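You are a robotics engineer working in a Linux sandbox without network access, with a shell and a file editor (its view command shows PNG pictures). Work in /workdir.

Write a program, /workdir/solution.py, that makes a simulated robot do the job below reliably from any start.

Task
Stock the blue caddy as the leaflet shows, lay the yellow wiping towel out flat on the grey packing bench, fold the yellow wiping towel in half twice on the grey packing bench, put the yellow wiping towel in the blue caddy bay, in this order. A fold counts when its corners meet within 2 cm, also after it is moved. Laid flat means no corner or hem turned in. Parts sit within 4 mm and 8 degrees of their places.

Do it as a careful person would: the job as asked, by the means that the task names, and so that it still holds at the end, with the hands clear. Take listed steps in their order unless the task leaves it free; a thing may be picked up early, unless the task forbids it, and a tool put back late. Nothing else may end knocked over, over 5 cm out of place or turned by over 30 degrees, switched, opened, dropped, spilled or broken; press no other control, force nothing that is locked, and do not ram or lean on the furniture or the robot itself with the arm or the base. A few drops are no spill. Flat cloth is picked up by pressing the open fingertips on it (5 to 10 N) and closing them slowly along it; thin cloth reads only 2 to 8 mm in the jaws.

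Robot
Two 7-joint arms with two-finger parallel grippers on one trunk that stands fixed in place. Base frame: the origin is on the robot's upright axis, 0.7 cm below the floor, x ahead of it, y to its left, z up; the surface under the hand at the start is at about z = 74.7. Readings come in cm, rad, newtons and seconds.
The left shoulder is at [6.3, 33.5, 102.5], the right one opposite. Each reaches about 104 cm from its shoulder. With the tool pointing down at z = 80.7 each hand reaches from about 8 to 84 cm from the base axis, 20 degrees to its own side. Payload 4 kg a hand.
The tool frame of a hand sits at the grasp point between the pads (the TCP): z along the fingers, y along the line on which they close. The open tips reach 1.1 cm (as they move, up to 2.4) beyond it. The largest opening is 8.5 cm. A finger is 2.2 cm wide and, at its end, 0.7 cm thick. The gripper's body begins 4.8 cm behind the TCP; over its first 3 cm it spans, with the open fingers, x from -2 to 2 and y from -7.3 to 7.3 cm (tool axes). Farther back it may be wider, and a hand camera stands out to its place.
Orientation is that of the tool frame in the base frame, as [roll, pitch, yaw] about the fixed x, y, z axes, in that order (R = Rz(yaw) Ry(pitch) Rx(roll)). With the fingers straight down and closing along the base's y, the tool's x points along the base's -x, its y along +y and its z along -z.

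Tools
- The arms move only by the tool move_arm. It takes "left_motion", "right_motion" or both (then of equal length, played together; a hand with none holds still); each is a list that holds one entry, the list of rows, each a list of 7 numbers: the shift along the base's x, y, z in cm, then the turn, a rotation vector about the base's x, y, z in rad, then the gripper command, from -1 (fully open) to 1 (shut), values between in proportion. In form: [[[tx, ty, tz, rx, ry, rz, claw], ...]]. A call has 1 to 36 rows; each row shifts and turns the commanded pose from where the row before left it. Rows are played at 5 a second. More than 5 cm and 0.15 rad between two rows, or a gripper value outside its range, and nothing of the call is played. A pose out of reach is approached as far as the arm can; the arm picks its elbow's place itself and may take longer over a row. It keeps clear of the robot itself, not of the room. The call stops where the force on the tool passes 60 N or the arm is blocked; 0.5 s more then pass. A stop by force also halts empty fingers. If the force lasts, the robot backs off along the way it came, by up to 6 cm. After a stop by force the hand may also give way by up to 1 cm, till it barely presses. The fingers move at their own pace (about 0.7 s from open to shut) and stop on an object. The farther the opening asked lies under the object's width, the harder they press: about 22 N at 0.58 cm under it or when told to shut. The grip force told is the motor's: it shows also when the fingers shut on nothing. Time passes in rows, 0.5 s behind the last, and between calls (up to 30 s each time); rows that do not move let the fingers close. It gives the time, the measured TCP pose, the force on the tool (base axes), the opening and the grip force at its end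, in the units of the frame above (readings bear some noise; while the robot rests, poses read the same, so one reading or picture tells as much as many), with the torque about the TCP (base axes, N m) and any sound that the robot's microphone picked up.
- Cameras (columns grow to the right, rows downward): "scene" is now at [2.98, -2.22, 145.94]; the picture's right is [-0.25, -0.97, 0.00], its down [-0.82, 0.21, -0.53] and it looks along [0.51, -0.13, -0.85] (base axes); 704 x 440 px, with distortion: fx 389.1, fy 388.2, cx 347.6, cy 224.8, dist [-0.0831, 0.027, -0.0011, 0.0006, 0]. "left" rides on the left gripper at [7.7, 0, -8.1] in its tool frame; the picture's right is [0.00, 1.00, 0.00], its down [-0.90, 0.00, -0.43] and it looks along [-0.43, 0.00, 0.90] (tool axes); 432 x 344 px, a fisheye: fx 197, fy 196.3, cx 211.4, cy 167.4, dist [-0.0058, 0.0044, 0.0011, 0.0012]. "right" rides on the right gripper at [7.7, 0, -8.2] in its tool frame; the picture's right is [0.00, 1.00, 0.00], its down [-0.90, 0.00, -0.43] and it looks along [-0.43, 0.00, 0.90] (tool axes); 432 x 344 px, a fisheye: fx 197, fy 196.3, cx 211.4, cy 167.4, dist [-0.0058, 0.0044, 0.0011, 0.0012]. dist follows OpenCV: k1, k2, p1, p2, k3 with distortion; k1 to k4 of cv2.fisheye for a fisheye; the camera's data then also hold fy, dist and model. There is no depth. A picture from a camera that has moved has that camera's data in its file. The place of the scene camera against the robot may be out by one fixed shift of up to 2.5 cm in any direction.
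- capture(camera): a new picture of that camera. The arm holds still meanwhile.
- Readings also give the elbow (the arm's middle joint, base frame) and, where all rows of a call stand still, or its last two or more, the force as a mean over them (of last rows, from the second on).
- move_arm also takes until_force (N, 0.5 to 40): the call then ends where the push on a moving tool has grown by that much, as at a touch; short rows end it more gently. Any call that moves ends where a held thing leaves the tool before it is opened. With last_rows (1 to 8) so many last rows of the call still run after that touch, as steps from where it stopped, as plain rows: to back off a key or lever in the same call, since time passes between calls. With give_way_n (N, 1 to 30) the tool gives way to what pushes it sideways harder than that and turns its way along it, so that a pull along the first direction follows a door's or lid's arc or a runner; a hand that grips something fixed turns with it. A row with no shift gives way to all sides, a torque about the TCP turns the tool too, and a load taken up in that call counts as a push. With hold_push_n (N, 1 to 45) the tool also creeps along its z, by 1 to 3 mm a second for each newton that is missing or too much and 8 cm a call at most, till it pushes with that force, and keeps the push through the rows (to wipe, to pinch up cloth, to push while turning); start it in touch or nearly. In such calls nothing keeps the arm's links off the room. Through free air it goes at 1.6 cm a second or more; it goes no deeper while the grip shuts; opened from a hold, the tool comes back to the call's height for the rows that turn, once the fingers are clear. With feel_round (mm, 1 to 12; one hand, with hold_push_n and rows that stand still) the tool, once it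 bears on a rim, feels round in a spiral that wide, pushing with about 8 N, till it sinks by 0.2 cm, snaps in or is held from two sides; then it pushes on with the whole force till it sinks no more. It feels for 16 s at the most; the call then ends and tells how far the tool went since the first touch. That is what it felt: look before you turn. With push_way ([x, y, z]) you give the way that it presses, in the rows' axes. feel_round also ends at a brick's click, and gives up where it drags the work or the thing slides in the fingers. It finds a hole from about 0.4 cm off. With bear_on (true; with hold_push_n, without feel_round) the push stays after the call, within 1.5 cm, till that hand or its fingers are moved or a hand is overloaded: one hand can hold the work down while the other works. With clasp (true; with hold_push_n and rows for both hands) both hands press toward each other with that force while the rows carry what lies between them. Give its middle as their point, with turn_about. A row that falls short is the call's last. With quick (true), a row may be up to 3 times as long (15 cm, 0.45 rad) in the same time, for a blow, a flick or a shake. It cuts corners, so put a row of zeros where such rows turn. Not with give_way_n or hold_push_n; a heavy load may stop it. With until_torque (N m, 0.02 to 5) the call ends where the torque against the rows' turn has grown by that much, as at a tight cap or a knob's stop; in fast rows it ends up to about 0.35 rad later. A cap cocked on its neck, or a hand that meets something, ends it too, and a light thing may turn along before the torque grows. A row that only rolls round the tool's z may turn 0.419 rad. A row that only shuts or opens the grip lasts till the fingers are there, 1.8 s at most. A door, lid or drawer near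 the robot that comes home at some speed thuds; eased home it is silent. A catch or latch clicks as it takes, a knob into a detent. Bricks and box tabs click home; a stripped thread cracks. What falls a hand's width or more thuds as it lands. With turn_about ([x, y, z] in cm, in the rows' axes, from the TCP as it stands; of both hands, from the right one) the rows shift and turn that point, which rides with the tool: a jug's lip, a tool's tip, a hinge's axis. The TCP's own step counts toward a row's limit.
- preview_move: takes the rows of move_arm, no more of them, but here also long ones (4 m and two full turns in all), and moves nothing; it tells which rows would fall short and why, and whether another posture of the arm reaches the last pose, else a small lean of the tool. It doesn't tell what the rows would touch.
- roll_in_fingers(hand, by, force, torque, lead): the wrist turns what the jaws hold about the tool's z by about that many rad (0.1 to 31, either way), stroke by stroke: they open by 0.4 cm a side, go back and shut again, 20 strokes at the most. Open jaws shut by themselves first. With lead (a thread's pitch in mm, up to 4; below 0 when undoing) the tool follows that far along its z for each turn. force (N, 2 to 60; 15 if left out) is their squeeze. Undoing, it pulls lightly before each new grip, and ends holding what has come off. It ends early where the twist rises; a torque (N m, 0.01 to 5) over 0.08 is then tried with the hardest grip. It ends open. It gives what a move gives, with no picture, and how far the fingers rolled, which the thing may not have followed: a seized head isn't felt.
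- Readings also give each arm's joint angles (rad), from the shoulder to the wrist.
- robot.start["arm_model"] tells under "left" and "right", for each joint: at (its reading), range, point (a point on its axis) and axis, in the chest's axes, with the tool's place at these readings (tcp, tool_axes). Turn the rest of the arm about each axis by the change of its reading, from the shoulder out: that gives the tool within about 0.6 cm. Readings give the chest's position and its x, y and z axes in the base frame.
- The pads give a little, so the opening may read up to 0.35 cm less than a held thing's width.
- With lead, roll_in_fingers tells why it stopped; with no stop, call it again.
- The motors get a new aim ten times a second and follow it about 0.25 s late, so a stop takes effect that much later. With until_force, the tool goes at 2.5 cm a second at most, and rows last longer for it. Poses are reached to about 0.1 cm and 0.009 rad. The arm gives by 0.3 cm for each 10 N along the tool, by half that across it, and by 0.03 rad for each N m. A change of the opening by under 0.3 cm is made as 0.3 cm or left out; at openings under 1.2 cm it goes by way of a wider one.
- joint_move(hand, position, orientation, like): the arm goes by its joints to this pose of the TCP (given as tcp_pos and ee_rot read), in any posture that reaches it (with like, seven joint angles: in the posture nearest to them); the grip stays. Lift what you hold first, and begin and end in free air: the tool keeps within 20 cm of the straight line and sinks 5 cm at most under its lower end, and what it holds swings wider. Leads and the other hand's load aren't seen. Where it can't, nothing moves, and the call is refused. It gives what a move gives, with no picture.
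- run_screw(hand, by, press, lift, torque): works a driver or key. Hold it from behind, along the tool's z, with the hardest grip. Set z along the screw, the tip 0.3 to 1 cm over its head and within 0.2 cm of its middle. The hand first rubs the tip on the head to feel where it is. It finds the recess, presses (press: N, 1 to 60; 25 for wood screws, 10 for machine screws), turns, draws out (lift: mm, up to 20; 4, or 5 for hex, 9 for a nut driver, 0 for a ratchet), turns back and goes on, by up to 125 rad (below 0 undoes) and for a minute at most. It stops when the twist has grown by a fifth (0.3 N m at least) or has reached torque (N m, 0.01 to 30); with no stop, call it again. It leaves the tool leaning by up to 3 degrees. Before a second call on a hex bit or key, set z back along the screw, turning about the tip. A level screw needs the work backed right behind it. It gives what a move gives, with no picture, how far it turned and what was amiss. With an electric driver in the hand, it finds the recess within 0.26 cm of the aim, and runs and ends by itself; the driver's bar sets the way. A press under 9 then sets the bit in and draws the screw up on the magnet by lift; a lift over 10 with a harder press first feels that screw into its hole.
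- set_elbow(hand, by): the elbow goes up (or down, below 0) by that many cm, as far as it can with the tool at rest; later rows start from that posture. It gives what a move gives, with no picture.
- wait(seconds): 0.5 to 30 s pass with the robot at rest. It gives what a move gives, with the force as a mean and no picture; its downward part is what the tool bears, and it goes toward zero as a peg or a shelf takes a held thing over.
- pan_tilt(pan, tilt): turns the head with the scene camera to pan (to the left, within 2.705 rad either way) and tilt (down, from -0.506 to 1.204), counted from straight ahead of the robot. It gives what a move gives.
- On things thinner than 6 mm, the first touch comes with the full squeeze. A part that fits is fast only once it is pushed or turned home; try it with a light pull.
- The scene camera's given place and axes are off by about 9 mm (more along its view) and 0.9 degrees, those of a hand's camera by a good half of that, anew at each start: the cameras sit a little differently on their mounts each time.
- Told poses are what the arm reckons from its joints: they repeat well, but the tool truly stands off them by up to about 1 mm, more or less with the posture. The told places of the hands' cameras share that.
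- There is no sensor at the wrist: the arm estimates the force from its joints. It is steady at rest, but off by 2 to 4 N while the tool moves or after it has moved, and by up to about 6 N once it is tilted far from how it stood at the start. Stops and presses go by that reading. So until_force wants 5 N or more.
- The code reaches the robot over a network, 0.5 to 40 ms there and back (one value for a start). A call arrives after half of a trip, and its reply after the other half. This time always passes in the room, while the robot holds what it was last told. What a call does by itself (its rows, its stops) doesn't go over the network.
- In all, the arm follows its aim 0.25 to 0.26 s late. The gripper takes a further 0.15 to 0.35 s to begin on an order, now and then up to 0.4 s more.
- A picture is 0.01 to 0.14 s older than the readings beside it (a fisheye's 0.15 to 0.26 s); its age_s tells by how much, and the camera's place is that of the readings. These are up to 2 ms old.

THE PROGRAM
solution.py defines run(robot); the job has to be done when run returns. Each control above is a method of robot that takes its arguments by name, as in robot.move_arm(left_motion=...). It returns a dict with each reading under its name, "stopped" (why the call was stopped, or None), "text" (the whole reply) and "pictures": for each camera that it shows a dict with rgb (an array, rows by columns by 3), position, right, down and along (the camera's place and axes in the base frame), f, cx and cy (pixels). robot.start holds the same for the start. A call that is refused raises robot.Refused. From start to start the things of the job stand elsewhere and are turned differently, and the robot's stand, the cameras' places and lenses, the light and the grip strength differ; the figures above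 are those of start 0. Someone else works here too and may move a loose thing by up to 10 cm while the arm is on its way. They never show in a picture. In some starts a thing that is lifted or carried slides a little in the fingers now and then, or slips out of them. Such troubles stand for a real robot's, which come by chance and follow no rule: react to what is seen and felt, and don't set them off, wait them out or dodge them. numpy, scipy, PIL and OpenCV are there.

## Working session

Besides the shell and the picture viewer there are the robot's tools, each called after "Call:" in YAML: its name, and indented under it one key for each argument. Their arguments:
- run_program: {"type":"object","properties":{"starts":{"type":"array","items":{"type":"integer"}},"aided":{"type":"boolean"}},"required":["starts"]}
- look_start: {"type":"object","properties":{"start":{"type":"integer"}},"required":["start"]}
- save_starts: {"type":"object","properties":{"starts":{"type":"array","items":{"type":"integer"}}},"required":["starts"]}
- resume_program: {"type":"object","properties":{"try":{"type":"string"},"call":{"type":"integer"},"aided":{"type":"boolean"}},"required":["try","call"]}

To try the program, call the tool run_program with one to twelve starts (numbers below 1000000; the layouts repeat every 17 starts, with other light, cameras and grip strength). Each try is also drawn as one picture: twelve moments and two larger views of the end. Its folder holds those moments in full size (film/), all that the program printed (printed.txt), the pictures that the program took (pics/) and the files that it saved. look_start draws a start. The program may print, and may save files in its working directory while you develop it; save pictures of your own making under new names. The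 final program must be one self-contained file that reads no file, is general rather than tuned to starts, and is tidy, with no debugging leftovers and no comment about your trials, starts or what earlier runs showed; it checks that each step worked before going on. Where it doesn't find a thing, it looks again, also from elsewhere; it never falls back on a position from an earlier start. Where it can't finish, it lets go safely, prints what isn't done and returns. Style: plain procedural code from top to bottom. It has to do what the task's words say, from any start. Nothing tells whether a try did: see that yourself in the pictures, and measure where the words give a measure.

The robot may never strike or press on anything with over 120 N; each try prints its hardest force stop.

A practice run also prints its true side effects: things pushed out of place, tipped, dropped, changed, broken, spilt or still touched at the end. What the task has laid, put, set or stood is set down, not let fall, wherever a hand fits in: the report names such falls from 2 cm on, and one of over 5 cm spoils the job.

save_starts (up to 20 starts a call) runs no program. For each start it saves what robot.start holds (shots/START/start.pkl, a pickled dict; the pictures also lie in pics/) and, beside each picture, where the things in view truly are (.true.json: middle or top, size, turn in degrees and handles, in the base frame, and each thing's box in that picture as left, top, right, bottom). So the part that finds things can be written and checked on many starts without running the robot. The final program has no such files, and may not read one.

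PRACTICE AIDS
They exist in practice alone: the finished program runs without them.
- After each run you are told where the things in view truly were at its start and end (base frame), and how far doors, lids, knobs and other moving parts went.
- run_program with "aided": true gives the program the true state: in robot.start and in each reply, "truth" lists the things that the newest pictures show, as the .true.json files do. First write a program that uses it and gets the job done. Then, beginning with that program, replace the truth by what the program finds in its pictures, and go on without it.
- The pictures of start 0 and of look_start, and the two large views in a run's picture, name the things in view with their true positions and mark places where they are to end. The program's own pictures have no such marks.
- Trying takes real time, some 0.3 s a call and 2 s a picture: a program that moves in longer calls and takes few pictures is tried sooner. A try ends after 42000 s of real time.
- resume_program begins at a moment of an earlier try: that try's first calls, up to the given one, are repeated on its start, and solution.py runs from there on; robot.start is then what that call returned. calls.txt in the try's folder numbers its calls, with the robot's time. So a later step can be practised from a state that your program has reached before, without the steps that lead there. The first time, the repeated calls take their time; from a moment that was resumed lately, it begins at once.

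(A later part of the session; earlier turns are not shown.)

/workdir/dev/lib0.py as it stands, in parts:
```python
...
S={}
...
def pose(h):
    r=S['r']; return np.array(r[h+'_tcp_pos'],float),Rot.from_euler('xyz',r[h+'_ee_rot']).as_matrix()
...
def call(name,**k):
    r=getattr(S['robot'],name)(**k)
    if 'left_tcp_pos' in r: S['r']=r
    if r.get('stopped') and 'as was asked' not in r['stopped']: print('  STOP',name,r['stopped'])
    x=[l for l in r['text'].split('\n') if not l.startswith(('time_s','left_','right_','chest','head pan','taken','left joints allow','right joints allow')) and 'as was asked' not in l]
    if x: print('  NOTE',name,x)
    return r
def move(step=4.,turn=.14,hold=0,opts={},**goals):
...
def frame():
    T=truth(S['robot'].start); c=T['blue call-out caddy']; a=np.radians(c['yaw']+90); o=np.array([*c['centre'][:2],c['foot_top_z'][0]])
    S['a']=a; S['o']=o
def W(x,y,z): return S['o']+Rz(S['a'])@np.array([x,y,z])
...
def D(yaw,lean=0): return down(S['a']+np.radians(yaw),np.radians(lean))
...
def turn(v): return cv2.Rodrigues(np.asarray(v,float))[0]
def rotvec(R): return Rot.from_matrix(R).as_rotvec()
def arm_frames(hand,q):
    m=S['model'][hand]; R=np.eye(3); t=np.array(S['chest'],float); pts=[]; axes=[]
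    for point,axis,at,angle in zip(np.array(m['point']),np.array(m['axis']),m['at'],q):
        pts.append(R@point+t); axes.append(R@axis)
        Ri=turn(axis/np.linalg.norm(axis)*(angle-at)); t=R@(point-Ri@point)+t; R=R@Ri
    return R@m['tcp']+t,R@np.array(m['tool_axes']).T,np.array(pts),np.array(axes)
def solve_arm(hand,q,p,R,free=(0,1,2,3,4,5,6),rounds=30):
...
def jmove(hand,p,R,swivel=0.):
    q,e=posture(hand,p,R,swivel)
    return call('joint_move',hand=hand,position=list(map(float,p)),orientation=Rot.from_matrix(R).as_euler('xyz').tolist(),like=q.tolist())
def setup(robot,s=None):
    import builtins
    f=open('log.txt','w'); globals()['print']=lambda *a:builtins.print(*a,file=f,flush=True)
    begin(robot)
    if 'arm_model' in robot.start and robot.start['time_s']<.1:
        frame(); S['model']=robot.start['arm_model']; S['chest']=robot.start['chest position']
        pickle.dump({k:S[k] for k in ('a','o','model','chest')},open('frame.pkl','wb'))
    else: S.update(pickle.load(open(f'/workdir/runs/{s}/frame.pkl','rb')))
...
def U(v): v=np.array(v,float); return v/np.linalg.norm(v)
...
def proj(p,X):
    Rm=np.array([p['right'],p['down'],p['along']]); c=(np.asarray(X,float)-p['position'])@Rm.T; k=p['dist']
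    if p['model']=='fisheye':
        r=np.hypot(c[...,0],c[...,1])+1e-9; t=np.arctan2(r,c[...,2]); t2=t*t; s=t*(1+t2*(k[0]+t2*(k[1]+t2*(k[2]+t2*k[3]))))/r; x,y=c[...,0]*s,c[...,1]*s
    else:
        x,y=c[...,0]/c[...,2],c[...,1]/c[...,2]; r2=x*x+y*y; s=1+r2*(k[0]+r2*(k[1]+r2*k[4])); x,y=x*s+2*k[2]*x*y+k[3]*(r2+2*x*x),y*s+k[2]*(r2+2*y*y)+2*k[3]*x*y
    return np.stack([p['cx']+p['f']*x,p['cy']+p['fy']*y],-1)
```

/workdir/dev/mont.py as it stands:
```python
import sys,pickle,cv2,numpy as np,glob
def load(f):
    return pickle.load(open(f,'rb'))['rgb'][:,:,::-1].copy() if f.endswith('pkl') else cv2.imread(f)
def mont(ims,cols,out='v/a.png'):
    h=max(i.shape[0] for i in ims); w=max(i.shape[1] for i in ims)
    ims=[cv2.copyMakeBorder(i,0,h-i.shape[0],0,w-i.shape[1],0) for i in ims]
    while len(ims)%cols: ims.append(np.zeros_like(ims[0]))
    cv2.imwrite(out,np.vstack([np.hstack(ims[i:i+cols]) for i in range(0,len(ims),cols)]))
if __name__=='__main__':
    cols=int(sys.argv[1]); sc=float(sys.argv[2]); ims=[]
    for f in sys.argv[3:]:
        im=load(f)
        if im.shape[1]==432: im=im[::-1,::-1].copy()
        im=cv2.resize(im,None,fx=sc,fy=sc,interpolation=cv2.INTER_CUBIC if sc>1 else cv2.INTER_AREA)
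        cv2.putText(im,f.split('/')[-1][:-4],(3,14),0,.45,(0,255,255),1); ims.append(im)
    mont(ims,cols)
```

Call:
run_program:
  starts: [1,8,16,0]
  aided: true

```text
start 1: the program ran to its end; ended at 69 s after 52 calls; force stops 0; side effects: none; picture: runs/007_start1/film.png
truly, at the start (base frame, cm): soda wash bottle middle [75.7, 31.9, 80.1], turned -1.0 degrees; top-up water bottle middle [59.7, 31.7, 81.6], turned -95.0 degrees; terminal grease tub middle [68.9, 35.6, 77.1], turned -80.0 degrees; bulb hydrometer middle [51.7, 32.3, 82.1], turned -95.0 degrees; spare fuse tube middle [31.2, 40.6, 77.7], turned 42.0 degrees; plus post adapter middle [43.8, 33.0, 77.3], turned -95.0 degrees; minus post adapter middle [59.3, 39.2, 77.3], turned 116.0 degrees; terminal brush middle [28.6, 31.9, 78.7], turned 28.0 degrees; yellow wiping towel middle [45.1, -10.9, 76.3], its own corners [[43.1, -14.6, 74.7], [35.1, -8.9, 74.7], [42.4, -2.1, 76.6], [53.1, -23.5, 74.7]], 30% lying open; grey packing bench top [63.1, -23.7, 74.4], turned -95.0 degrees; blue caddy bay top [41.3, 15.4, 74.9], turned -95.0 degrees; supplies stand middle [48.1, 36.5, 75.3], turned -95.0 degrees; blue call-out caddy middle [46.8, 15.0, 76.2], turned -95.0 degrees; blue work t-shirt middle [43.0, -43.3, 78.5], its own corners (two of the hem, then the upper outer ends) [[48.5, -30.2, 74.5], [44.8, -43.5, 74.5], [36.1, -34.2, 74.6], [51.4, -37.1, 74.5]], the middle of its top edge [41.0, -57.2, 75.3], 13% lying open
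truly, at the end (base frame, cm): soda wash bottle middle [75.7, 31.9, 80.1], turned -1.0 degrees; top-up water bottle middle [59.7, 31.7, 81.6], turned -95.0 degrees; terminal grease tub middle [68.9, 35.6, 77.1], turned -80.0 degrees; bulb hydrometer middle [51.7, 32.3, 82.1], turned -95.0 degrees; spare fuse tube middle [31.2, 40.6, 77.7], turned 42.0 degrees; plus post adapter middle [43.8, 33.0, 77.3], turned -95.0 degrees; minus post adapter middle [59.3, 39.2, 77.3], turned 116.0 degrees; terminal brush middle [28.6, 31.9, 78.7], turned 28.0 degrees; yellow wiping towel middle [45.1, -10.9, 76.3], its own corners [[43.1, -14.6, 74.7], [35.1, -8.9, 74.7], [42.4, -2.1, 76.6], [53.1, -23.5, 74.7]], 30% lying open; grey packing bench top [63.1, -23.7, 74.4], turned -95.0 degrees; blue caddy bay top [41.3, 15.4, 74.9], turned -95.0 degrees; blue call-out caddy middle [46.8, 15.0, 76.2], turned -95.0 degrees; call-out leaflet middle [96.7, 19.8, 87.6], turned -95.0 degrees; supplies stand middle [48.1, 36.5, 75.3], turned -95.0 degrees; blue work t-shirt middle [43.0, -43.3, 78.5], its own corners (two of the hem, then the upper outer ends) [[48.5, -30.2, 74.5], [44.8, -43.5, 74.5], [36.1, -34.2, 74.6], [51.4, -37.1, 74.5]], the middle of its top edge [41.0, -57.2, 75.3], 13% lying open

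start 8: the program ran to its end; ended at 73 s after 52 calls; force stops 0; side effects: none; picture: runs/007_start8/film.png
truly, at the start (base frame, cm): soda wash bottle middle [63.9, 48.8, 80.3], turned -86.0 degrees; top-up water bottle middle [64.4, 41.2, 81.3], turned -86.0 degrees; terminal grease tub middle [80.9, 45.9, 76.7], turned 164.0 degrees; bulb hydrometer middle [55.9, 46.9, 81.7], turned -62.0 degrees; spare fuse tube middle [55.7, 53.1, 77.4], turned -132.0 degrees; plus post adapter middle [35.9, 35.6, 76.4], turned -1.0 degrees; minus post adapter middle [72.6, 45.9, 76.4], turned -85.0 degrees; terminal brush middle [34.4, 47.5, 78.3], turned 51.0 degrees; yellow wiping towel middle [56.2, -3.1, 75.9], its own corners [[54.8, -7.0, 74.3], [46.0, -2.5, 74.3], [52.2, 5.2, 76.3], [66.0, -14.4, 74.3]], 30% lying open; grey packing bench top [75.9, -13.0, 74.0], turned -86.0 degrees; blue caddy bay top [48.6, 22.4, 74.5], turned -86.0 degrees; supplies stand middle [52.2, 44.2, 75.0], turned -86.0 degrees; blue call-out caddy middle [54.0, 22.8, 75.8], turned -86.0 degrees; blue work t-shirt middle [58.9, -35.5, 78.1], its own corners (two of the hem, then the upper outer ends) [[62.4, -21.7, 74.2], [60.7, -35.4, 74.1], [50.7, -27.4, 74.3], [66.3, -28.1, 74.1]], the middle of its top edge [58.9, -49.5, 74.9], 13% lying open
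truly, at the end (base frame, cm): soda wash bottle middle [63.9, 48.8, 80.3], turned -86.0 degrees; top-up water bottle middle [64.4, 41.2, 81.3], turned -86.0 degrees; terminal grease tub middle [80.9, 45.9, 76.7], turned 164.0 degrees; bulb hydrometer middle [55.9, 46.9, 81.7], turned -62.0 degrees; spare fuse tube middle [55.7, 53.1, 77.4], turned -132.0 degrees; plus post adapter middle [35.9, 35.6, 76.4], turned -1.0 degrees; minus post adapter middle [72.6, 45.9, 76.4], turned -85.0 degrees; terminal brush middle [34.4, 47.5, 78.3], turned 51.0 degrees; yellow wiping towel middle [56.2, -3.1, 75.9], its own corners [[54.8, -7.0, 74.3], [46.0, -2.5, 74.3], [52.2, 5.2, 76.3], [66.0, -14.4, 74.3]], 30% lying open; grey packing bench top [75.9, -13.0, 74.0], turned -86.0 degrees; blue caddy bay top [48.6, 22.4, 74.5], turned -86.0 degrees; blue call-out caddy middle [54.0, 22.8, 75.8], turned -86.0 degrees; call-out leaflet middle [102.7, 34.9, 87.3], turned -86.0 degrees; supplies stand middle [52.2, 44.2, 75.0], turned -86.0 degrees; blue work t-shirt middle [58.9, -35.5, 78.1], its own corners (two of the hem, then the upper outer ends) [[62.4, -21.7, 74.2], [60.7, -35.4, 74.1], [50.7, -27.4, 74.3], [66.3, -28.1, 74.1]], the middle of its top edge [58.9, -49.5, 74.9], 13% lying open

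start 16: the program ran to its end; ended at 68 s after 52 calls; force stops 0; side effects: none; picture: runs/007_start16/film.png
truly, at the start (base frame, cm): soda wash bottle middle [81.4, 35.7, 79.7], turned -110.0 degrees; top-up water bottle middle [61.7, 39.7, 81.2], turned -89.0 degrees; terminal grease tub middle [53.6, 47.2, 77.2], turned -89.0 degrees; bulb hydrometer middle [53.7, 39.6, 81.7], turned -89.0 degrees; spare fuse tube middle [31.7, 38.8, 77.3], turned 103.0 degrees; plus post adapter middle [45.7, 39.5, 76.9], turned -89.0 degrees; minus post adapter middle [35.4, 51.6, 76.4], turned 9.0 degrees; terminal brush middle [62.2, 46.8, 78.8], turned 139.0 degrees; yellow wiping towel middle [51.3, -4.2, 75.9], its own corners [[49.7, -8.0, 74.3], [41.2, -3.1, 74.3], [47.7, 4.4, 76.2], [60.5, -15.9, 74.3]], 30% lying open; grey packing bench top [70.4, -15.1, 74.0], turned -89.0 degrees; blue caddy bay top [45.0, 21.8, 74.5], turned -89.0 degrees; supplies stand middle [49.7, 43.3, 74.9], turned -89.0 degrees; blue call-out caddy middle [50.5, 21.8, 75.8], turned -89.0 degrees; blue work t-shirt middle [52.3, -36.6, 78.1], its own corners (two of the hem, then the upper outer ends) [[56.5, -23.0, 74.1], [54.2, -36.6, 74.1], [44.6, -28.1, 74.2], [60.1, -29.6, 74.1]], the middle of its top edge [51.7, -50.6, 74.9], 13% lying open
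truly, at the end (base frame, cm): soda wash bottle middle [81.4, 35.7, 79.7], turned -110.0 degrees; top-up water bottle middle [61.7, 39.7, 81.2], turned -89.0 degrees; terminal grease tub middle [53.6, 47.2, 77.2], turned -89.0 degrees; bulb hydrometer middle [53.7, 39.6, 81.7], turned -89.0 degrees; spare fuse tube middle [31.7, 38.8, 77.3], turned 103.0 degrees; plus post adapter middle [45.7, 39.5, 76.9], turned -89.0 degrees; minus post adapter middle [35.4, 51.6, 76.4], turned 9.0 degrees; terminal brush middle [62.2, 46.8, 78.8], turned 139.0 degrees; yellow wiping towel middle [51.3, -4.2, 75.9], its own corners [[49.7, -8.0, 74.3], [41.2, -3.1, 74.3], [47.7, 4.4, 76.2], [60.5, -15.9, 74.3]], 30% lying open; grey packing bench top [70.4, -15.1, 74.0], turned -89.0 degrees; blue caddy bay top [45.0, 21.8, 74.5], turned -89.0 degrees; blue call-out caddy middle [50.5, 21.8, 75.8], turned -89.0 degrees; call-out leaflet middle [100.3, 30.9, 87.2], turned -89.0 degrees; supplies stand middle [49.7, 43.3, 74.9], turned -89.0 degrees; blue work t-shirt middle [52.3, -36.6, 78.1], its own corners (two of the hem, then the upper outer ends) [[56.5, -23.0, 74.1], [54.2, -36.6, 74.1], [44.6, -28.1, 74.2], [60.1, -29.6, 74.1]], the middle of its top edge [51.7, -50.6, 74.9], 13% lying open

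start 0: the program ran to its end; ended at 71 s after 52 calls; force stops 0; side effects: none; picture: runs/007_start0/film.png
truly, at the start (base frame, cm): soda wash bottle middle [64.7, 42.7, 81.0], turned -95.0 degrees; top-up water bottle middle [63.9, 35.1, 82.0], turned -95.0 degrees; terminal grease tub middle [56.7, 43.4, 77.9], turned -95.0 degrees; bulb hydrometer middle [34.7, 41.7, 81.9], turned 45.0 degrees; spare fuse tube middle [71.1, 35.2, 78.1], turned 46.0 degrees; plus post adapter middle [72.3, 40.0, 77.1], turned 159.0 degrees; minus post adapter middle [34.4, 47.9, 77.1], turned 95.0 degrees; terminal brush middle [77.8, 42.0, 79.0], turned -149.0 degrees; yellow wiping towel middle [48.9, -7.4, 76.6], its own corners [[46.9, -11.0, 75.0], [39.0, -5.2, 75.0], [46.3, 1.5, 77.0], [56.8, -20.0, 75.0]], 30% lying open; grey packing bench top [66.8, -20.2, 74.7], turned -95.0 degrees; blue caddy bay top [45.4, 19.1, 75.2], turned -95.0 degrees; supplies stand middle [52.4, 40.0, 75.7], turned -95.0 degrees; blue call-out caddy middle [50.9, 18.6, 76.5], turned -95.0 degrees; blue work t-shirt middle [46.6, -39.7, 78.8], its own corners (two of the hem, then the upper outer ends) [[52.2, -26.7, 74.9], [48.4, -39.9, 74.8], [39.7, -30.5, 75.0], [55.0, -33.5, 74.8]], the middle of its top edge [44.4, -53.5, 75.6], 13% lying open
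truly, at the end (base frame, cm): soda wash bottle middle [64.7, 42.7, 81.0], turned -95.0 degrees; top-up water bottle middle [63.9, 35.1, 82.0], turned -95.0 degrees; terminal grease tub middle [56.7, 43.4, 77.9], turned -95.0 degrees; bulb hydrometer middle [34.7, 41.7, 81.9], turned 45.0 degrees; spare fuse tube middle [71.1, 35.2, 78.1], turned 46.0 degrees; plus post adapter middle [72.3, 40.0, 77.1], turned 159.0 degrees; minus post adapter middle [34.4, 47.9, 77.1], turned 95.0 degrees; terminal brush middle [77.8, 42.0, 79.0], turned -149.0 degrees; yellow wiping towel middle [48.9, -7.4, 76.6], its own corners [[46.9, -11.0, 75.0], [39.0, -5.2, 75.0], [46.3, 1.5, 77.0], [56.8, -20.0, 75.0]], 30% lying open; grey packing bench top [66.8, -20.2, 74.7], turned -95.0 degrees; blue caddy bay top [45.4, 19.1, 75.2], turned -95.0 degrees; blue call-out caddy middle [50.9, 18.6, 76.5], turned -95.0 degrees; call-out leaflet middle [100.9, 23.0, 88.0], turned -95.0 degrees; supplies stand middle [52.4, 40.0, 75.7], turned -95.0 degrees; blue work t-shirt middle [46.6, -39.7, 78.8], its own corners (two of the hem, then the upper outer ends) [[52.2, -26.7, 74.9], [48.4, -39.9, 74.8], [39.7, -30.5, 75.0], [55.0, -33.5, 74.8]], the middle of its top edge [44.4, -53.5, 75.6], 13% lying open
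```

```bash
cd /workdir; cat runs/007*/log.txt | cut -c1-200
cat > t.py <<'E'
import sys,glob; sys.path.insert(0,'dev')
from lib0 import *
from mont import mont
from tab import truth as tr
ims=[]
for st,n,names in ((1,15,['bulb hydrometer']),(1,21,['top-up water bottle']),(16,22,['soda wash bottle']),(1,22,['terminal grease tub']),(8,17,['plus post adapter']),(16,17,['spare fuse tube']),(1,17,['terminal brush']),(1,20,['bulb hydrometer']),(1,22,['soda wash bottle']),(8,22,['minus post adapter'])):
    p=pickle.load(open(glob.glob(f'runs/007_start{st}/s{n:03d}*')[0],'rb')); T=tr(st)
    for nm in names:
        t=np.array([*T[nm]['centre'][:2],T[nm]['foot_top_z'][0]]); k=30
        d=t-p['position']; e=U([d[1],-d[0],0]); print(nm,d.round(1))
        u,v=np.meshgrid(np.arange(-2.8*k,2.8*k)/k,-np.arange(-15*k,2*k)/k)
        m=proj(p,t+u[...,None]*e+v[...,None]*np.array([0,0,1])).astype('f4')
        im=cv2.remap(p['rgb'][:,:,::-1],m[...,0],m[...,1],cv2.INTER_CUBIC)
        for a in range(-2,3):
            for b in range(0,16): cv2.circle(im,(int((a+2.8)*k),(15-b)*k),1,(255,0,255) if b%5 else (0,255,0),-1)
        ims.append(im)
mont(ims[1:],9,'v/b.png')
ims=[]
for st in (1,8,16,0):
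  T=tr(st); t=np.array(T['terminal brush']['centre'])
  ps=[pickle.load(open(f,'rb')) for f in sorted(glob.glob(f'runs/007_start{st}/s0*'))]
  grp=[sorted(g,key=lambda p:np.linalg.norm(p['position']-t)) for g in (ps[7:12],ps[12:16],ps[16:])]
  for p in grp[0][:3]+grp[1][:2]+grp[2][:2]:
    u,v=proj(p,t); k=2.5
    ims.append(cv2.warpAffine(p['rgb'][:,:,::-1],np.array([[-k,0,100+k*u],[0,-k,100+k*v]]),(200,200),flags=cv2.INTER_CUBIC))
mont(ims,7)
E
python3 t.py
```

```text
  STOP move_arm stopped in row 3 (left hand): the arm was blocked (upper arm on something outside); the commanded pose is now the measured one
  NOTE move_arm ['the left upper arm leant on something, up to 58 N', 'hardest press of base, trunk or arm so far: 56 N', 'stops so far: 1', 'stopped in row 3 (left hand): the arm was blocked (upper a
  STOP move_arm stopped in row 3 (left hand): the arm was blocked; the commanded pose is now the measured one
  NOTE move_arm ['the left upper arm leant on something, up to 52 N', 'hardest press of base, trunk or arm so far: 56 N', 'stops so far: 2', 'stopped in row 3 (left hand): the arm was blocked; the com
  STOP move_arm stopped in row 3 (left hand): the arm was blocked (upper arm on something outside); the commanded pose is now the measured one
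  NOTE move_arm ['the left upper arm leant on something, up to 49 N', 'hardest press of base, trunk or arm so far: 56 N', 'stops so far: 3', 'stopped in row 3 (left hand): the arm was blocked (upper a
  STOP move_arm stopped in row 5 (left hand): the arm was blocked (upper arm on something outside); the commanded pose is now the measured one
  NOTE move_arm ['the left upper arm leant on something, up to 46 N', 'hardest press of base, trunk or arm so far: 56 N', 'stops so far: 4', 'stopped in row 5 (left hand): the arm was blocked (upper a
  NOTE move_arm ['the left upper arm leant on something, up to 29 N', 'hardest press of base, trunk or arm so far: 56 N', 'stops so far: 4']
  NOTE move_arm ['hardest press of base, trunk or arm so far: 56 N', 'stops so far: 4']
  NOTE move_arm ['hardest press of base, trunk or arm so far: 56 N', 'stops so far: 4']
  NOTE move_arm ['hardest press of base, trunk or arm so far: 56 N', 'stops so far: 4']
  NOTE move_arm ['hardest press of base, trunk or arm so far: 56 N', 'stops so far: 4']
  NOTE move_arm ['hardest press of base, trunk or arm so far: 56 N', 'stops so far: 4']
  NOTE move_arm ['hardest press of base, trunk or arm so far: 56 N', 'stops so far: 4']
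  NOTE move_arm ['hardest press of base, trunk or arm so far: 56 N', 'stops so far: 4']
  NOTE move_arm ['hardest press of base, trunk or arm so far: 56 N', 'stops so far: 4']
  NOTE move_arm ['hardest press of base, trunk or arm so far: 56 N', 'stops so far: 4']
  NOTE move_arm ['hardest press of base, trunk or arm so far: 56 N', 'stops so far: 4']
  NOTE move_arm ['hardest press of base, trunk or arm so far: 56 N', 'stops so far: 4']
  NOTE move_arm ['hardest press of base, trunk or arm so far: 56 N', 'stops so far: 4']
  NOTE move_arm ['hardest press of base, trunk or arm so far: 56 N', 'stops so far: 4']
  NOTE move_arm ['hardest press of base, trunk or arm so far: 56 N', 'stops so far: 4']
  NOTE move_arm ['hardest press of base, trunk or arm so far: 56 N', 'stops so far: 4']
  STOP move_arm stopped in row 3 (left hand): the arm was blocked (upper arm on something outside); the commanded pose is now the measured one
  NOTE move_arm ['the left upper arm leant on something, up to 16 N', 'stops so far: 1', 'stopped in row 3 (left hand): the arm was blocked (upper arm on something outside); the commanded pose is now 
  STOP move_arm stopped in row 2 (left hand): the arm was blocked (upper arm on something outside); the commanded pose is now the measured one
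  NOTE move_arm ['the left upper arm leant on something, up to 56 N', 'hardest press of base, trunk or arm so far: 55 N', 'stops so far: 2', 'stopped in row 2 (left hand): the arm was blocked (upper a
  STOP move_arm stopped in row 3 (left hand): the arm was blocked (upper arm on something outside); the commanded pose is now the measured one
  NOTE move_arm ['the left upper arm leant on something, up to 61 N', 'hardest press of base, trunk or arm so far: 60 N', 'stops so far: 3', 'stopped in row 3 (left hand): the arm was blocked (upper a
  STOP move_arm stopped in row 3 (left hand): the arm was blocked (upper arm on something outside); the commanded pose is now the measured one
  NOTE move_arm ['the left upper arm leant on something, up to 54 N', 'hardest press of base, trunk or arm so far: 60 N', 'stops so far: 4', 'stopped in row 3 (left hand): the arm was blocked (upper a
  NOTE move_arm ['hardest press of base, trunk or arm so far: 60 N', 'stops so far: 4']
  NOTE move_arm ['hardest press of base, trunk or arm so far: 60 N', 'stops so far: 4']
  NOTE move_arm ['hardest press of base, trunk or arm so far: 60 N', 'stops so far: 4']
  NOTE move_arm ['hardest press of base, trunk or arm so far: 60 N', 'stops so far: 4']
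  NOTE move_arm ['hardest press of base, trunk or arm so far: 60 N', 'stops so far: 4']
  NOTE move_arm ['hardest press of base, trunk or arm so far: 60 N', 'stops so far: 4']
  NOTE move_arm ['hardest press of base, trunk or arm so far: 60 N', 'stops so far: 4']
  NOTE move_arm ['hardest press of base, trunk or arm so far: 60 N', 'stops so far: 4']
  NOTE move_arm ['hardest press of base, trunk or arm so far: 60 N', 'stops so far: 4']
  NOTE move_arm ['hardest press of base, trunk or arm so far: 60 N', 'stops so far: 4']
  NOTE move_arm ['hardest press of base, trunk or arm so far: 60 N', 'stops so far: 4']
  NOTE move_arm ['hardest press of base, trunk or arm so far: 60 N', 'stops so far: 4']
  NOTE move_arm ['hardest press of base, trunk or arm so far: 60 N', 'stops so far: 4']
  NOTE move_arm ['hardest press of base, trunk or arm so far: 60 N', 'stops so far: 4']
  NOTE move_arm ['hardest press of base, trunk or arm so far: 60 N', 'stops so far: 4']
  NOTE move_arm ['hardest press of base, trunk or arm so far: 60 N', 'stops so far: 4']
  STOP move_arm stopped in row 3 (left hand): the arm was blocked (upper arm on something outside); the commanded pose is now the measured one
  NOTE move_arm ['the left upper arm leant on something, up to 52 N', 'hardest press of base, trunk or arm so far: 48 N', 'stops so far: 1', 'stopped in row 3 (left hand): the arm was blocked (upper a
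  STOP move_arm stopped in row 2 (left hand): the arm was blocked (upper arm on something outside); the commanded pose is now the measured one
  NOTE move_arm ['the left upper arm leant on something, up to 60 N', 'hardest press of base, trunk or arm so far: 56 N', 'stops so far: 2', 'stopped in row 2 (left hand): the arm was blocked (upper a
  STOP move_arm stopped in row 2 (left hand): the arm was blocked; the commanded pose is now the measured one
  NOTE move_arm ['the left upper arm leant on something, up to 72 N', 'hardest press of base, trunk or arm so far: 70 N', 'stops so far: 3', 'stopped in row 2 (left hand): the arm was blocked; the com
  STOP move_arm stopped in row 3 (left hand): the arm was blocked (upper arm on something outside); the commanded pose is now the measured one
  NOTE move_arm ['the left upper arm leant on something, up to 46 N', 'hardest press of base, trunk or arm so far: 70 N', 'stops so far: 4', 'stopped in row 3 (left hand): the arm was blocked (upper a
  NOTE move_arm ['hardest press of base, trunk or arm so far: 70 N', 'stops so far: 4']
  NOTE move_arm ['hardest press of base, trunk or arm so far: 70 N', 'stops so far: 4']
  NOTE move_arm ['hardest press of base, trunk or arm so far: 70 N', 'stops so far: 4']
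  NOTE move_arm ['hardest press of base, trunk or arm so far: 70 N', 'stops so far: 4']
  NOTE move_arm ['hardest press of base, trunk or arm so far: 70 N', 'stops so far: 4']
  NOTE move_arm ['hardest press of base, trunk or arm so far: 70 N', 'stops so far: 4']
  NOTE move_arm ['hardest press of base, trunk or arm so far: 70 N', 'stops so far: 4']
  NOTE move_arm ['hardest press of base, trunk or arm so far: 70 N', 'stops so far: 4']
  NOTE move_arm ['hardest press of base, trunk or arm so far: 70 N', 'stops so far: 4']
  NOTE move_arm ['hardest press of base, trunk or arm so far: 70 N', 'stops so far: 4']
  NOTE move_arm ['hardest press of base, trunk or arm so far: 70 N', 'stops so far: 4']
  NOTE move_arm ['hardest press of base, trunk or arm so far: 70 N', 'stops so far: 4']
  NOTE move_arm ['hardest press of base, trunk or arm so far: 70 N', 'stops so far: 4']
  NOTE move_arm ['hardest press of base, trunk or arm so far: 70 N', 'stops so far: 4']
  NOTE move_arm ['hardest press of base, trunk or arm so far: 70 N', 'stops so far: 4']
  NOTE move_arm ['hardest press of base, trunk or arm so far: 70 N', 'stops so far: 4']
  STOP move_arm stopped in row 13 (left hand): the arm was blocked; the commanded pose is now the measured one
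  NOTE move_arm ['the left upper arm leant on something, up to 22 N', 'stops so far: 1', 'stopped in row 13 (left hand): the arm was blocked; the commanded pose is now the measured one']
  STOP move_arm stopped in row 2 (left hand): the arm was blocked (upper arm on something outside); the commanded pose is now the measured one
  NOTE move_arm ['the left upper arm leant on something, up to 51 N', 'hardest press of base, trunk or arm so far: 51 N', 'stops so far: 2', 'stopped in row 2 (left hand): the arm was blocked (upper a
  STOP move_arm stopped in row 3 (left hand): the arm was blocked; the commanded pose is now the measured one
  NOTE move_arm ['the left upper arm leant on something, up to 65 N', 'hardest press of base, trunk or arm so far: 61 N', 'stops so far: 3', 'stopped in row 3 (left hand): the arm was blocked; the com
  STOP move_arm stopped in row 3 (left hand): the arm was blocked (upper arm on something outside); the commanded pose is now the measured one
  NOTE move_arm ['the left upper arm leant on something, up to 55 N', 'hardest press of base, trunk or arm so far: 61 N', 'stops so far: 4', 'stopped in row 3 (left hand): the arm was blocked (upper a
  STOP move_arm stopped in row 4 (left hand): the arm was blocked; the commanded pose is now the measured one
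  NOTE move_arm ['the left upper arm leant on something, up to 48 N', 'hardest press of base, trunk or arm so far: 61 N', 'stops so far: 5', 'stopped in row 4 (left hand): the arm was blocked; the com
  NOTE move_arm ['hardest press of base, trunk or arm so far: 61 N', 'stops so far: 5']
  NOTE move_arm ['hardest press of base, trunk or arm so far: 61 N', 'stops so far: 5']
  NOTE move_arm ['hardest press of base, trunk or arm so far: 61 N', 'stops so far: 5']
  NOTE move_arm ['hardest press of base, trunk or arm so far: 61 N', 'stops so far: 5']
  NOTE move_arm ['hardest press of base, trunk or arm so far: 61 N', 'stops so far: 5']
  NOTE move_arm ['hardest press of base, trunk or arm so far: 61 N', 'stops so far: 5']
  NOTE move_arm ['hardest press of base, trunk or arm so far: 61 N', 'stops so far: 5']
  NOTE move_arm ['hardest press of base, trunk or arm so far: 61 N', 'stops so far: 5']
  NOTE move_arm ['hardest press of base, trunk or arm so far: 61 N', 'stops so far: 5']
  NOTE move_arm ['hardest press of base, trunk or arm so far: 61 N', 'stops so far: 5']
  NOTE move_arm ['hardest press of base, trunk or arm so far: 61 N', 'stops so far: 5']
  NOTE move_arm ['hardest press of base, trunk or arm so far: 61 N', 'stops so far: 5']
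  NOTE move_arm ['hardest press of base, trunk or arm so far: 61 N', 'stops so far: 5']
  NOTE move_arm ['hardest press of base, trunk or arm so far: 61 N', 'stops so far: 5']
  NOTE move_arm ['hardest press of base, trunk or arm so far: 61 N', 'stops so far: 5']
  NOTE move_arm ['hardest press of base, trunk or arm so far: 61 N', 'stops so far: 5']
bulb hydrometer [  7.2  18.8 -25. ]
top-up water bottle [-0.3 24.1 -9.1]
soda wash bottle [ 9.1 19.7 -9.6]
terminal grease tub [ 0.9 28.7 -9.6]
plus post adapter [-0.5 20.2 -9.7]
spare fuse tube [-0.9 23.6 -9.7]
terminal brush [ 0.2 21.5 -9.8]
bulb hydrometer [-0.5 23.9 -9.2]
soda wash bottle [ 7.7 25.  -9.6]
minus post adapter [-3.6 27.7 -9.7]
```

View /workdir/v/b.png

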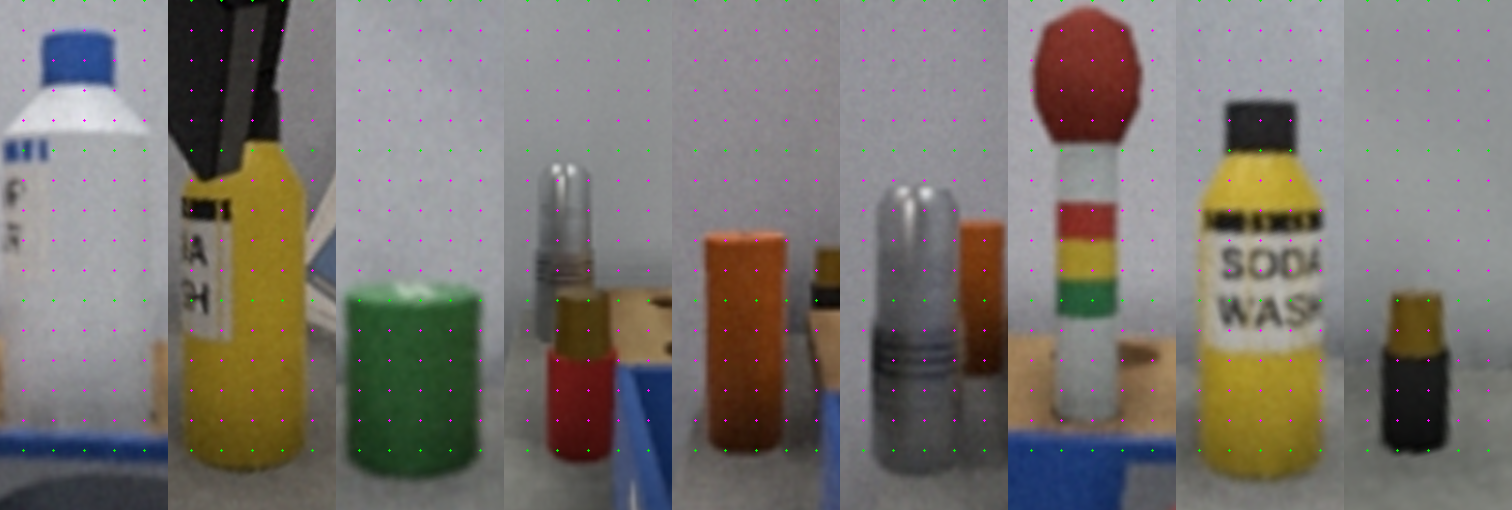

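View /workdir/v/a.png

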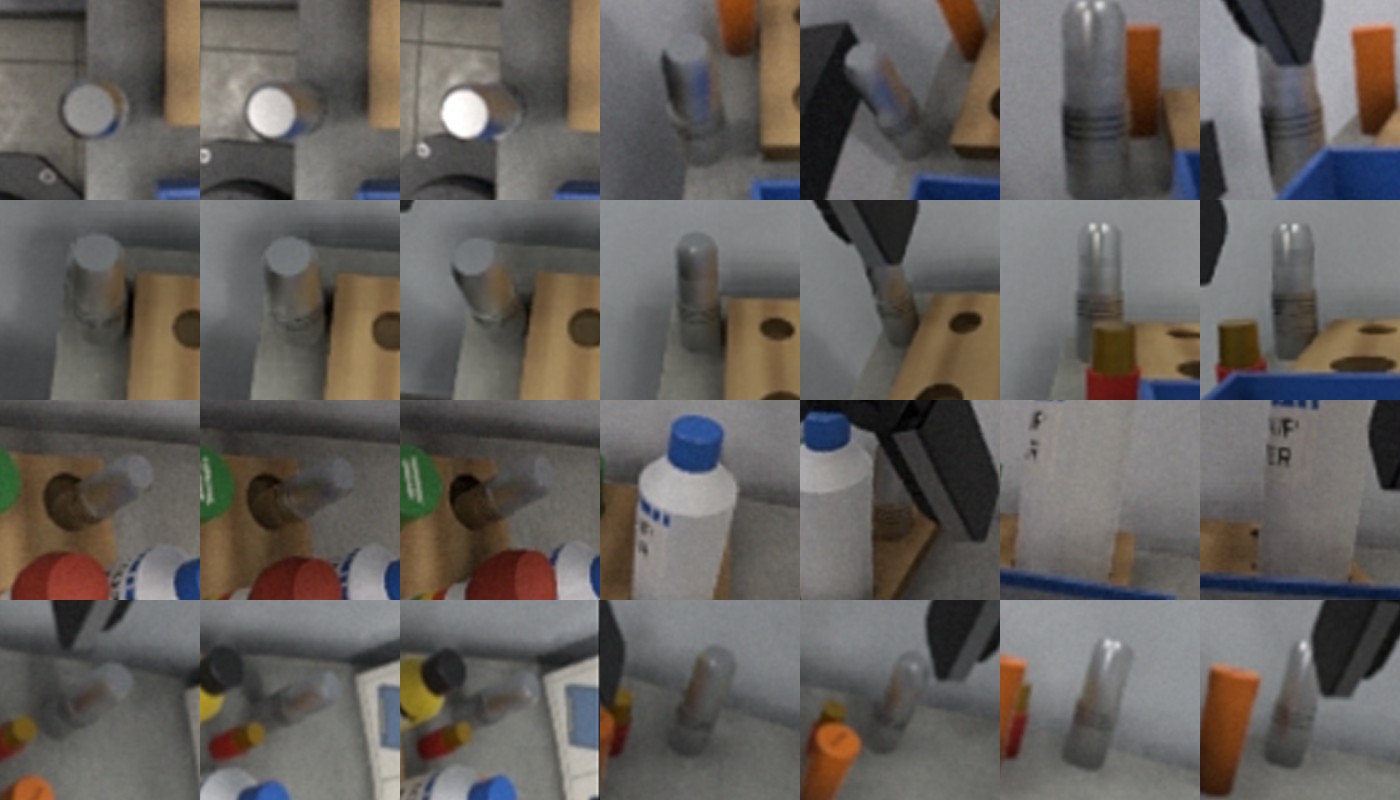

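```bash
cd /workdir; cat > dev/e7.py <<'E'
def run(robot):
    setup(robot); rng=np.random.default_rng(0); D_=[]
    jmove('right',W(-12,-62,36),D(150,0))
    for h,y0,sw in (('left',-12,.6),('left',-12,0),('right',-55,0)):
        if h=='right': jmove('left',W(0,5,30),D(180,0),.3)
        jmove(h,W(0,y0,30),D(180,0),sw)
        yaw=180
        for i in range(24):
            p0,R0=pose(h); q0=S['r'][h+'_joint angles']
            k=i%4
            p=W(rng.uniform(-10,15),y0+rng.uniform(-12,12),rng.uniform(22,32)) if k in (0,2) else p0
            if k in (1,2): yaw=np.clip(yaw+rng.uniform(-120,120),80,280)
            R=D(yaw,rng.uniform(-25,25) if k==2 else 0) if k in (1,2) else R0
            r=move(**{h:(p,R,-1)},hold=10 if k==3 else 0)
            D_.append((h,k,q0,p0,R0,p,R,r[h+'_joint angles'],r[h+'_elbow'],pose(h),r['time_s']))
    for by in (-3,3,3,-6):
        r=call('set_elbow',hand='left',by=by); print(by,r['left_elbow'],r['left_joint angles'],r['left_tcp_pos'])
    for sw in (.8,0,-.4):
        t=S['r']['time_s']; r=jmove('left',*pose('left'),sw); print(sw,r['left_elbow'],r['left_joint angles'],r['left_tcp_pos'],r['time_s']-t)
    pickle.dump(D_,open('null.pkl','wb'))
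E
cat dev/lib0.py dev/e7.py > solution.py
```

```text
(no output)
```

Call:
run_program:
  starts: [13]
  aided: true

```text
start 13: the program ran to its end; ended at 195 s after 84 calls; force stops 0; side effects: none; picture: runs/008_start13/film.png
truly, at the start (base frame, cm): soda wash bottle middle [62.2, 61.9, 79.4], turned 15.0 degrees; top-up water bottle middle [72.7, 68.5, 80.4], turned 55.0 degrees; terminal grease tub middle [42.1, 69.1, 76.8], turned -78.0 degrees; bulb hydrometer middle [43.7, 61.6, 81.3], turned -78.0 degrees; spare fuse tube middle [34.3, 67.5, 77.5], turned -78.0 degrees; plus post adapter middle [21.5, 59.3, 76.0], turned 165.0 degrees; minus post adapter middle [21.2, 68.9, 76.0], turned -164.0 degrees; terminal brush middle [28.0, 58.4, 78.4], turned -78.0 degrees; yellow wiping towel middle [49.6, 18.2, 75.5], its own corners [[48.7, 14.2, 73.9], [39.4, 17.4, 73.9], [44.4, 25.9, 75.9], [60.8, 8.4, 73.9]], 30% lying open; grey packing bench top [70.4, 11.2, 73.6], turned -78.0 degrees; blue caddy bay top [38.5, 42.5, 74.1], turned -78.0 degrees; supplies stand middle [39.0, 64.6, 74.6], turned -78.0 degrees; blue call-out caddy middle [43.8, 43.6, 75.4], turned -78.0 degrees; blue work t-shirt middle [56.7, -13.4, 77.7], its own corners (two of the hem, then the upper outer ends) [[58.3, 0.7, 73.8], [58.5, -13.1, 73.8], [47.5, -6.6, 73.9], [63.0, -5.0, 73.7]], the middle of its top edge [58.7, -27.3, 74.5], 13% lying open
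truly, at the end (base frame, cm): soda wash bottle middle [62.2, 61.9, 79.4], turned 15.0 degrees; top-up water bottle middle [72.7, 68.5, 80.4], turned 55.0 degrees; terminal grease tub middle [42.1, 69.1, 76.8], turned -78.0 degrees; bulb hydrometer middle [43.7, 61.6, 81.3], turned -78.0 degrees; spare fuse tube middle [34.3, 67.5, 77.5], turned -78.0 degrees; plus post adapter middle [21.5, 59.3, 76.0], turned 165.0 degrees; minus post adapter middle [21.2, 68.9, 76.0], turned -164.0 degrees; terminal brush middle [28.0, 58.4, 78.4], turned -78.0 degrees; yellow wiping towel middle [49.6, 18.2, 75.5], its own corners [[48.7, 14.2, 73.9], [39.4, 17.4, 73.9], [44.4, 25.9, 75.9], [60.8, 8.4, 73.9]], 30% lying open; grey packing bench top [70.4, 11.2, 73.6], turned -78.0 degrees; blue caddy bay top [38.5, 42.5, 74.1], turned -78.0 degrees; blue work t-shirt middle [56.7, -13.4, 77.7], its own corners (two of the hem, then the upper outer ends) [[58.3, 0.7, 73.8], [58.5, -13.1, 73.8], [47.5, -6.6, 73.9], [63.0, -5.0, 73.7]], the middle of its top edge [58.7, -27.3, 74.5], 13% lying open; blue call-out caddy middle [43.8, 43.6, 75.4], turned -78.0 degrees; supplies stand middle [39.0, 64.6, 74.6], turned -78.0 degrees
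```

```bash
cd /workdir; cut -c1-170 runs/008*/log.txt | tail -9; cat > t.py <<'E'
import sys,glob; sys.path.insert(0,'dev')
from lib0 import *
S.update(pickle.load(open('runs/008_start13/frame.pkl','rb')))
for i,(h,k,q0,p0,R0,p,R,q1,el,(pe,Re),t) in enumerate(pickle.load(open('runs/008_start13/null.pkl','rb'))):
    q=np.array(q0); w=rotvec(R@R0.T)
    for s in np.linspace(0,1,30): q,e=solve_arm(h,q,p0+s*(p-p0),turn(w*s)@R0)
    e0=arm_frames(h,q0)[2][3]
    if i%24<10: print(h[0],k,'w',w[2].round(2),'q3',q0[2],q1[2],q[2].round(2),'elbow moved',(el-e0).round(1),'err',(el-arm_frames(h,q)[2][3]).round(1),'perr',(pe-p).round(2),np.linalg.norm(rotvec(Re@R.T)).round(3))
E
python3 t.py
```

```text
  NOTE move_arm ['left hand out of reach, approached as far as the arm can: row 2 (row 2: joint 6 at its end (1 is at the shoulder); short by 1.2 cm and 0.017 rad)']
-3 [22.11, 25.5, 140.7] [0.49, 0.419, 1.293, 1.656, -0.412, 1.379, 0.648] [42.72, 48.46, 103.53]
3 [17.01, 32.49, 143.1] [0.105, 0.255, 0.656, 1.646, -0.162, 1.295, 0.367] [42.73, 48.48, 103.54]
  NOTE set_elbow ['left hand out of reach, approached as far as the arm can: row 1']
3 [17.01, 32.49, 143.1] [0.106, 0.255, 0.656, 1.646, -0.162, 1.295, 0.367] [42.73, 48.47, 103.53]
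-6 [26.91, 21.41, 137.09] [0.555, 0.59, 1.571, 1.658, -0.595, 1.497, 0.85] [42.73, 48.45, 103.53]
0.8 [17.7, 31.3, 142.91] [0.208, 0.274, 0.799, 1.651, -0.208, 1.3, 0.415] [42.72, 48.46, 103.48] 2.6999999999999886
0 [14.8, 37.11, 143.4] [-0.377, 0.232, 0.038, 1.63, -0.017, 1.279, 0.208] [42.68, 48.42, 103.41] 2.6999999999999886
-0.4 [13.6, 40.31, 143.19] [-0.707, 0.258, -0.386, 1.621, 0.091, 1.281, 0.094] [42.63, 48.44, 103.37] 1.700000000000017
l 0 w 0.0 q3 0.543 0.517 0.5 elbow moved [ 8.3 -4.  -3.7] err [ 0.  -0.3 -0. ] perr [ 0.   -0.11 -0.01] 0.001
l 1 w -1.74 q3 0.517 0.103 0.1 elbow moved [0.2 5.4 0.7] err [-0.   0.1  0.1] perr [-0.01  0.06  0.03] 0.003
l 2 w 0.96 q3 0.103 0.358 0.38 elbow moved [ 1.6  3.2 -0.7] err [0.  0.3 0. ] perr [-0.01  0.03 -0.02] 0.008
l 3 w 0.0 q3 0.358 0.358 0.36 elbow moved [-0.1 -0.1  0. ] err [-0. -0.  0.] perr [ 0.   -0.02  0.04] 0.003
l 0 w 0.0 q3 0.358 0.361 0.34 elbow moved [ 4.3 -0.8 -2.7] err [ 0.1 -0.2 -0.1] perr [ 0.08 -0.08 -0.03] 0.003
l 1 w 1.49 q3 0.361 0.71 0.72 elbow moved [ 0.5 -4.5 -0.7] err [-0.2  0.1  0.2] perr [-0.06  0.05  0.09] 0.004
l 2 w 1.03 q3 0.71 1.365 1.14 elbow moved [-21.2  -0.3   8.1] err [ 0.4 -2.2 -0.3] perr [ 0.07 -0.08 -0.02] 0.004
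l 3 w 0.0 q3 1.365 1.358 1.36 elbow moved [ 0.3 -0.3 -0.1] err [ 0.3 -0.2 -0. ] perr [ 0.01  0.06 -0.05] 0.004
l 0 w 0.0 q3 1.358 1.159 1.17 elbow moved [ 7.6 -7.8 -3.4] err [0.  0.1 0. ] perr [-0.03  0.02 -0.  ] 0.003
l 1 w -1.57 q3 1.159 0.749 0.76 elbow moved [-0.5  5.6  1.7] err [0.  0.1 0. ] perr [ 0.03 -0.03  0.02] 0.004
l 0 w 0.0 q3 0.007 -0.049 -0.05 elbow moved [ 2.2 -2.1 -0.6] err [ 0. -0.  0.] perr [-0.04  0.1  -0.06] 0.0
l 1 w 1.24 q3 -0.049 0.176 0.17 elbow moved [-0.6 -1.9  0. ] err [-0.1  0.1  0. ] perr [-0.01  0.05  0.07] 0.004
l 2 w -1.25 q3 0.176 -0.024 -0.02 elbow moved [-7.6  2.5  1.6] err [ 0.2 -0.  -0. ] perr [ 0.05 -0.04 -0.07] 0.003
l 3 w 0.0 q3 -0.024 -0.024 -0.02 elbow moved [ 0.1 -0.  -0. ] err [ 0. -0. -0.] perr [ 0.    0.01 -0.01] 0.002
l 0 w 0.0 q3 -0.024 0.059 0.06 elbow moved [ 2.8  0.2 -0.3] err [-0.1 -0.   0. ] perr [-0.06 -0.23 -0.02] 0.0
l 1 w -1.25 q3 0.059 -0.157 -0.15 elbow moved [ 9.   1.8 -2.5] err [0.1 0.1 0. ] perr [-0.01  0.17 -0.01] 0.004
l 2 w 0.53 q3 -0.157 0.042 0.05 elbow moved [ 16.9  -4.2 -12.8] err [-0.  -0.   0.1] perr [ 0.03 -0.05  0.1 ] 0.008
l 3 w 0.0 q3 0.042 0.042 0.04 elbow moved [-0.1 -0.   0.1] err [-0.1 -0.   0.1] perr [-0.04  0.03 -0.07] 0.003
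l 0 w 0.0 q3 0.042 0.056 0.06 elbow moved [-13.6   5.1  11.2] err [ 0.1  0.1 -0.1] perr [ 0.16 -0.05 -0.06] 0.0
l 1 w -0.31 q3 0.056 -0.037 -0.03 elbow moved [-8.8  2.   3.2] err [-0.2 -0.   0. ] perr [-0.12  0.   -0.02] 0.005
r 0 w 0.0 q3 -0.007 -0.035 -0.04 elbow moved [-6.7 -0.5  3.4] err [-0.2 -0.1  0.1] perr [-0.05 -0.06  0.08] 0.004
r 1 w -1.74 q3 -0.035 0.323 0.33 elbow moved [-2.3  3.3 -0.1] err [-0.1 -0.2  0.1] perr [-0.02  0.09 -0.01] 0.009
r 2 w 0.05 q3 0.323 0.236 0.24 elbow moved [17.  -9.  -8.4] err [ 0.3 -0.1 -0.3] perr [ 0.08 -0.07  0.  ] 0.007
r 3 w 0.0 q3 0.236 0.237 0.24 elbow moved [0.  0.1 0. ] err [-0.   0.1  0.1] perr [-0.03  0.03  0.  ] 0.0
r 0 w 0.0 q3 0.237 0.173 0.18 elbow moved [-14.2   5.4   8.3] err [-0.1 -0.   0.1] perr [-0.07  0.08  0.07] 0.004
r 1 w -0.05 q3 0.173 0.305 0.31 elbow moved [-0.8  6.3 -1.6] err [ 0.1 -0.1 -0. ] perr [ 0.01 -0.11 -0.14] 0.004
r 2 w -0.0 q3 0.305 0.36 0.36 elbow moved [ 7.6  8.3 -8.9] err [ 0.   0.1 -0.1] perr [ 0.03 -0.02  0.04] 0.006
r 3 w 0.0 q3 0.36 0.36 0.36 elbow moved [-0.  0.  0.] err [-0.1  0.   0. ] perr [-0.02  0.03  0.03] 0.003
r 0 w 0.0 q3 0.36 0.356 0.36 elbow moved [11.1 -7.1 -6.7] err [ 0.1 -0.  -0.2] perr [-0.04  0.03 -0.11] 0.005
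r 1 w 0.0 q3 0.356 0.264 0.26 elbow moved [-0.7 -4.   3.4] err [ 0.1  0.  -0.1] perr [0.05 0.05 0.02] 0.003
```

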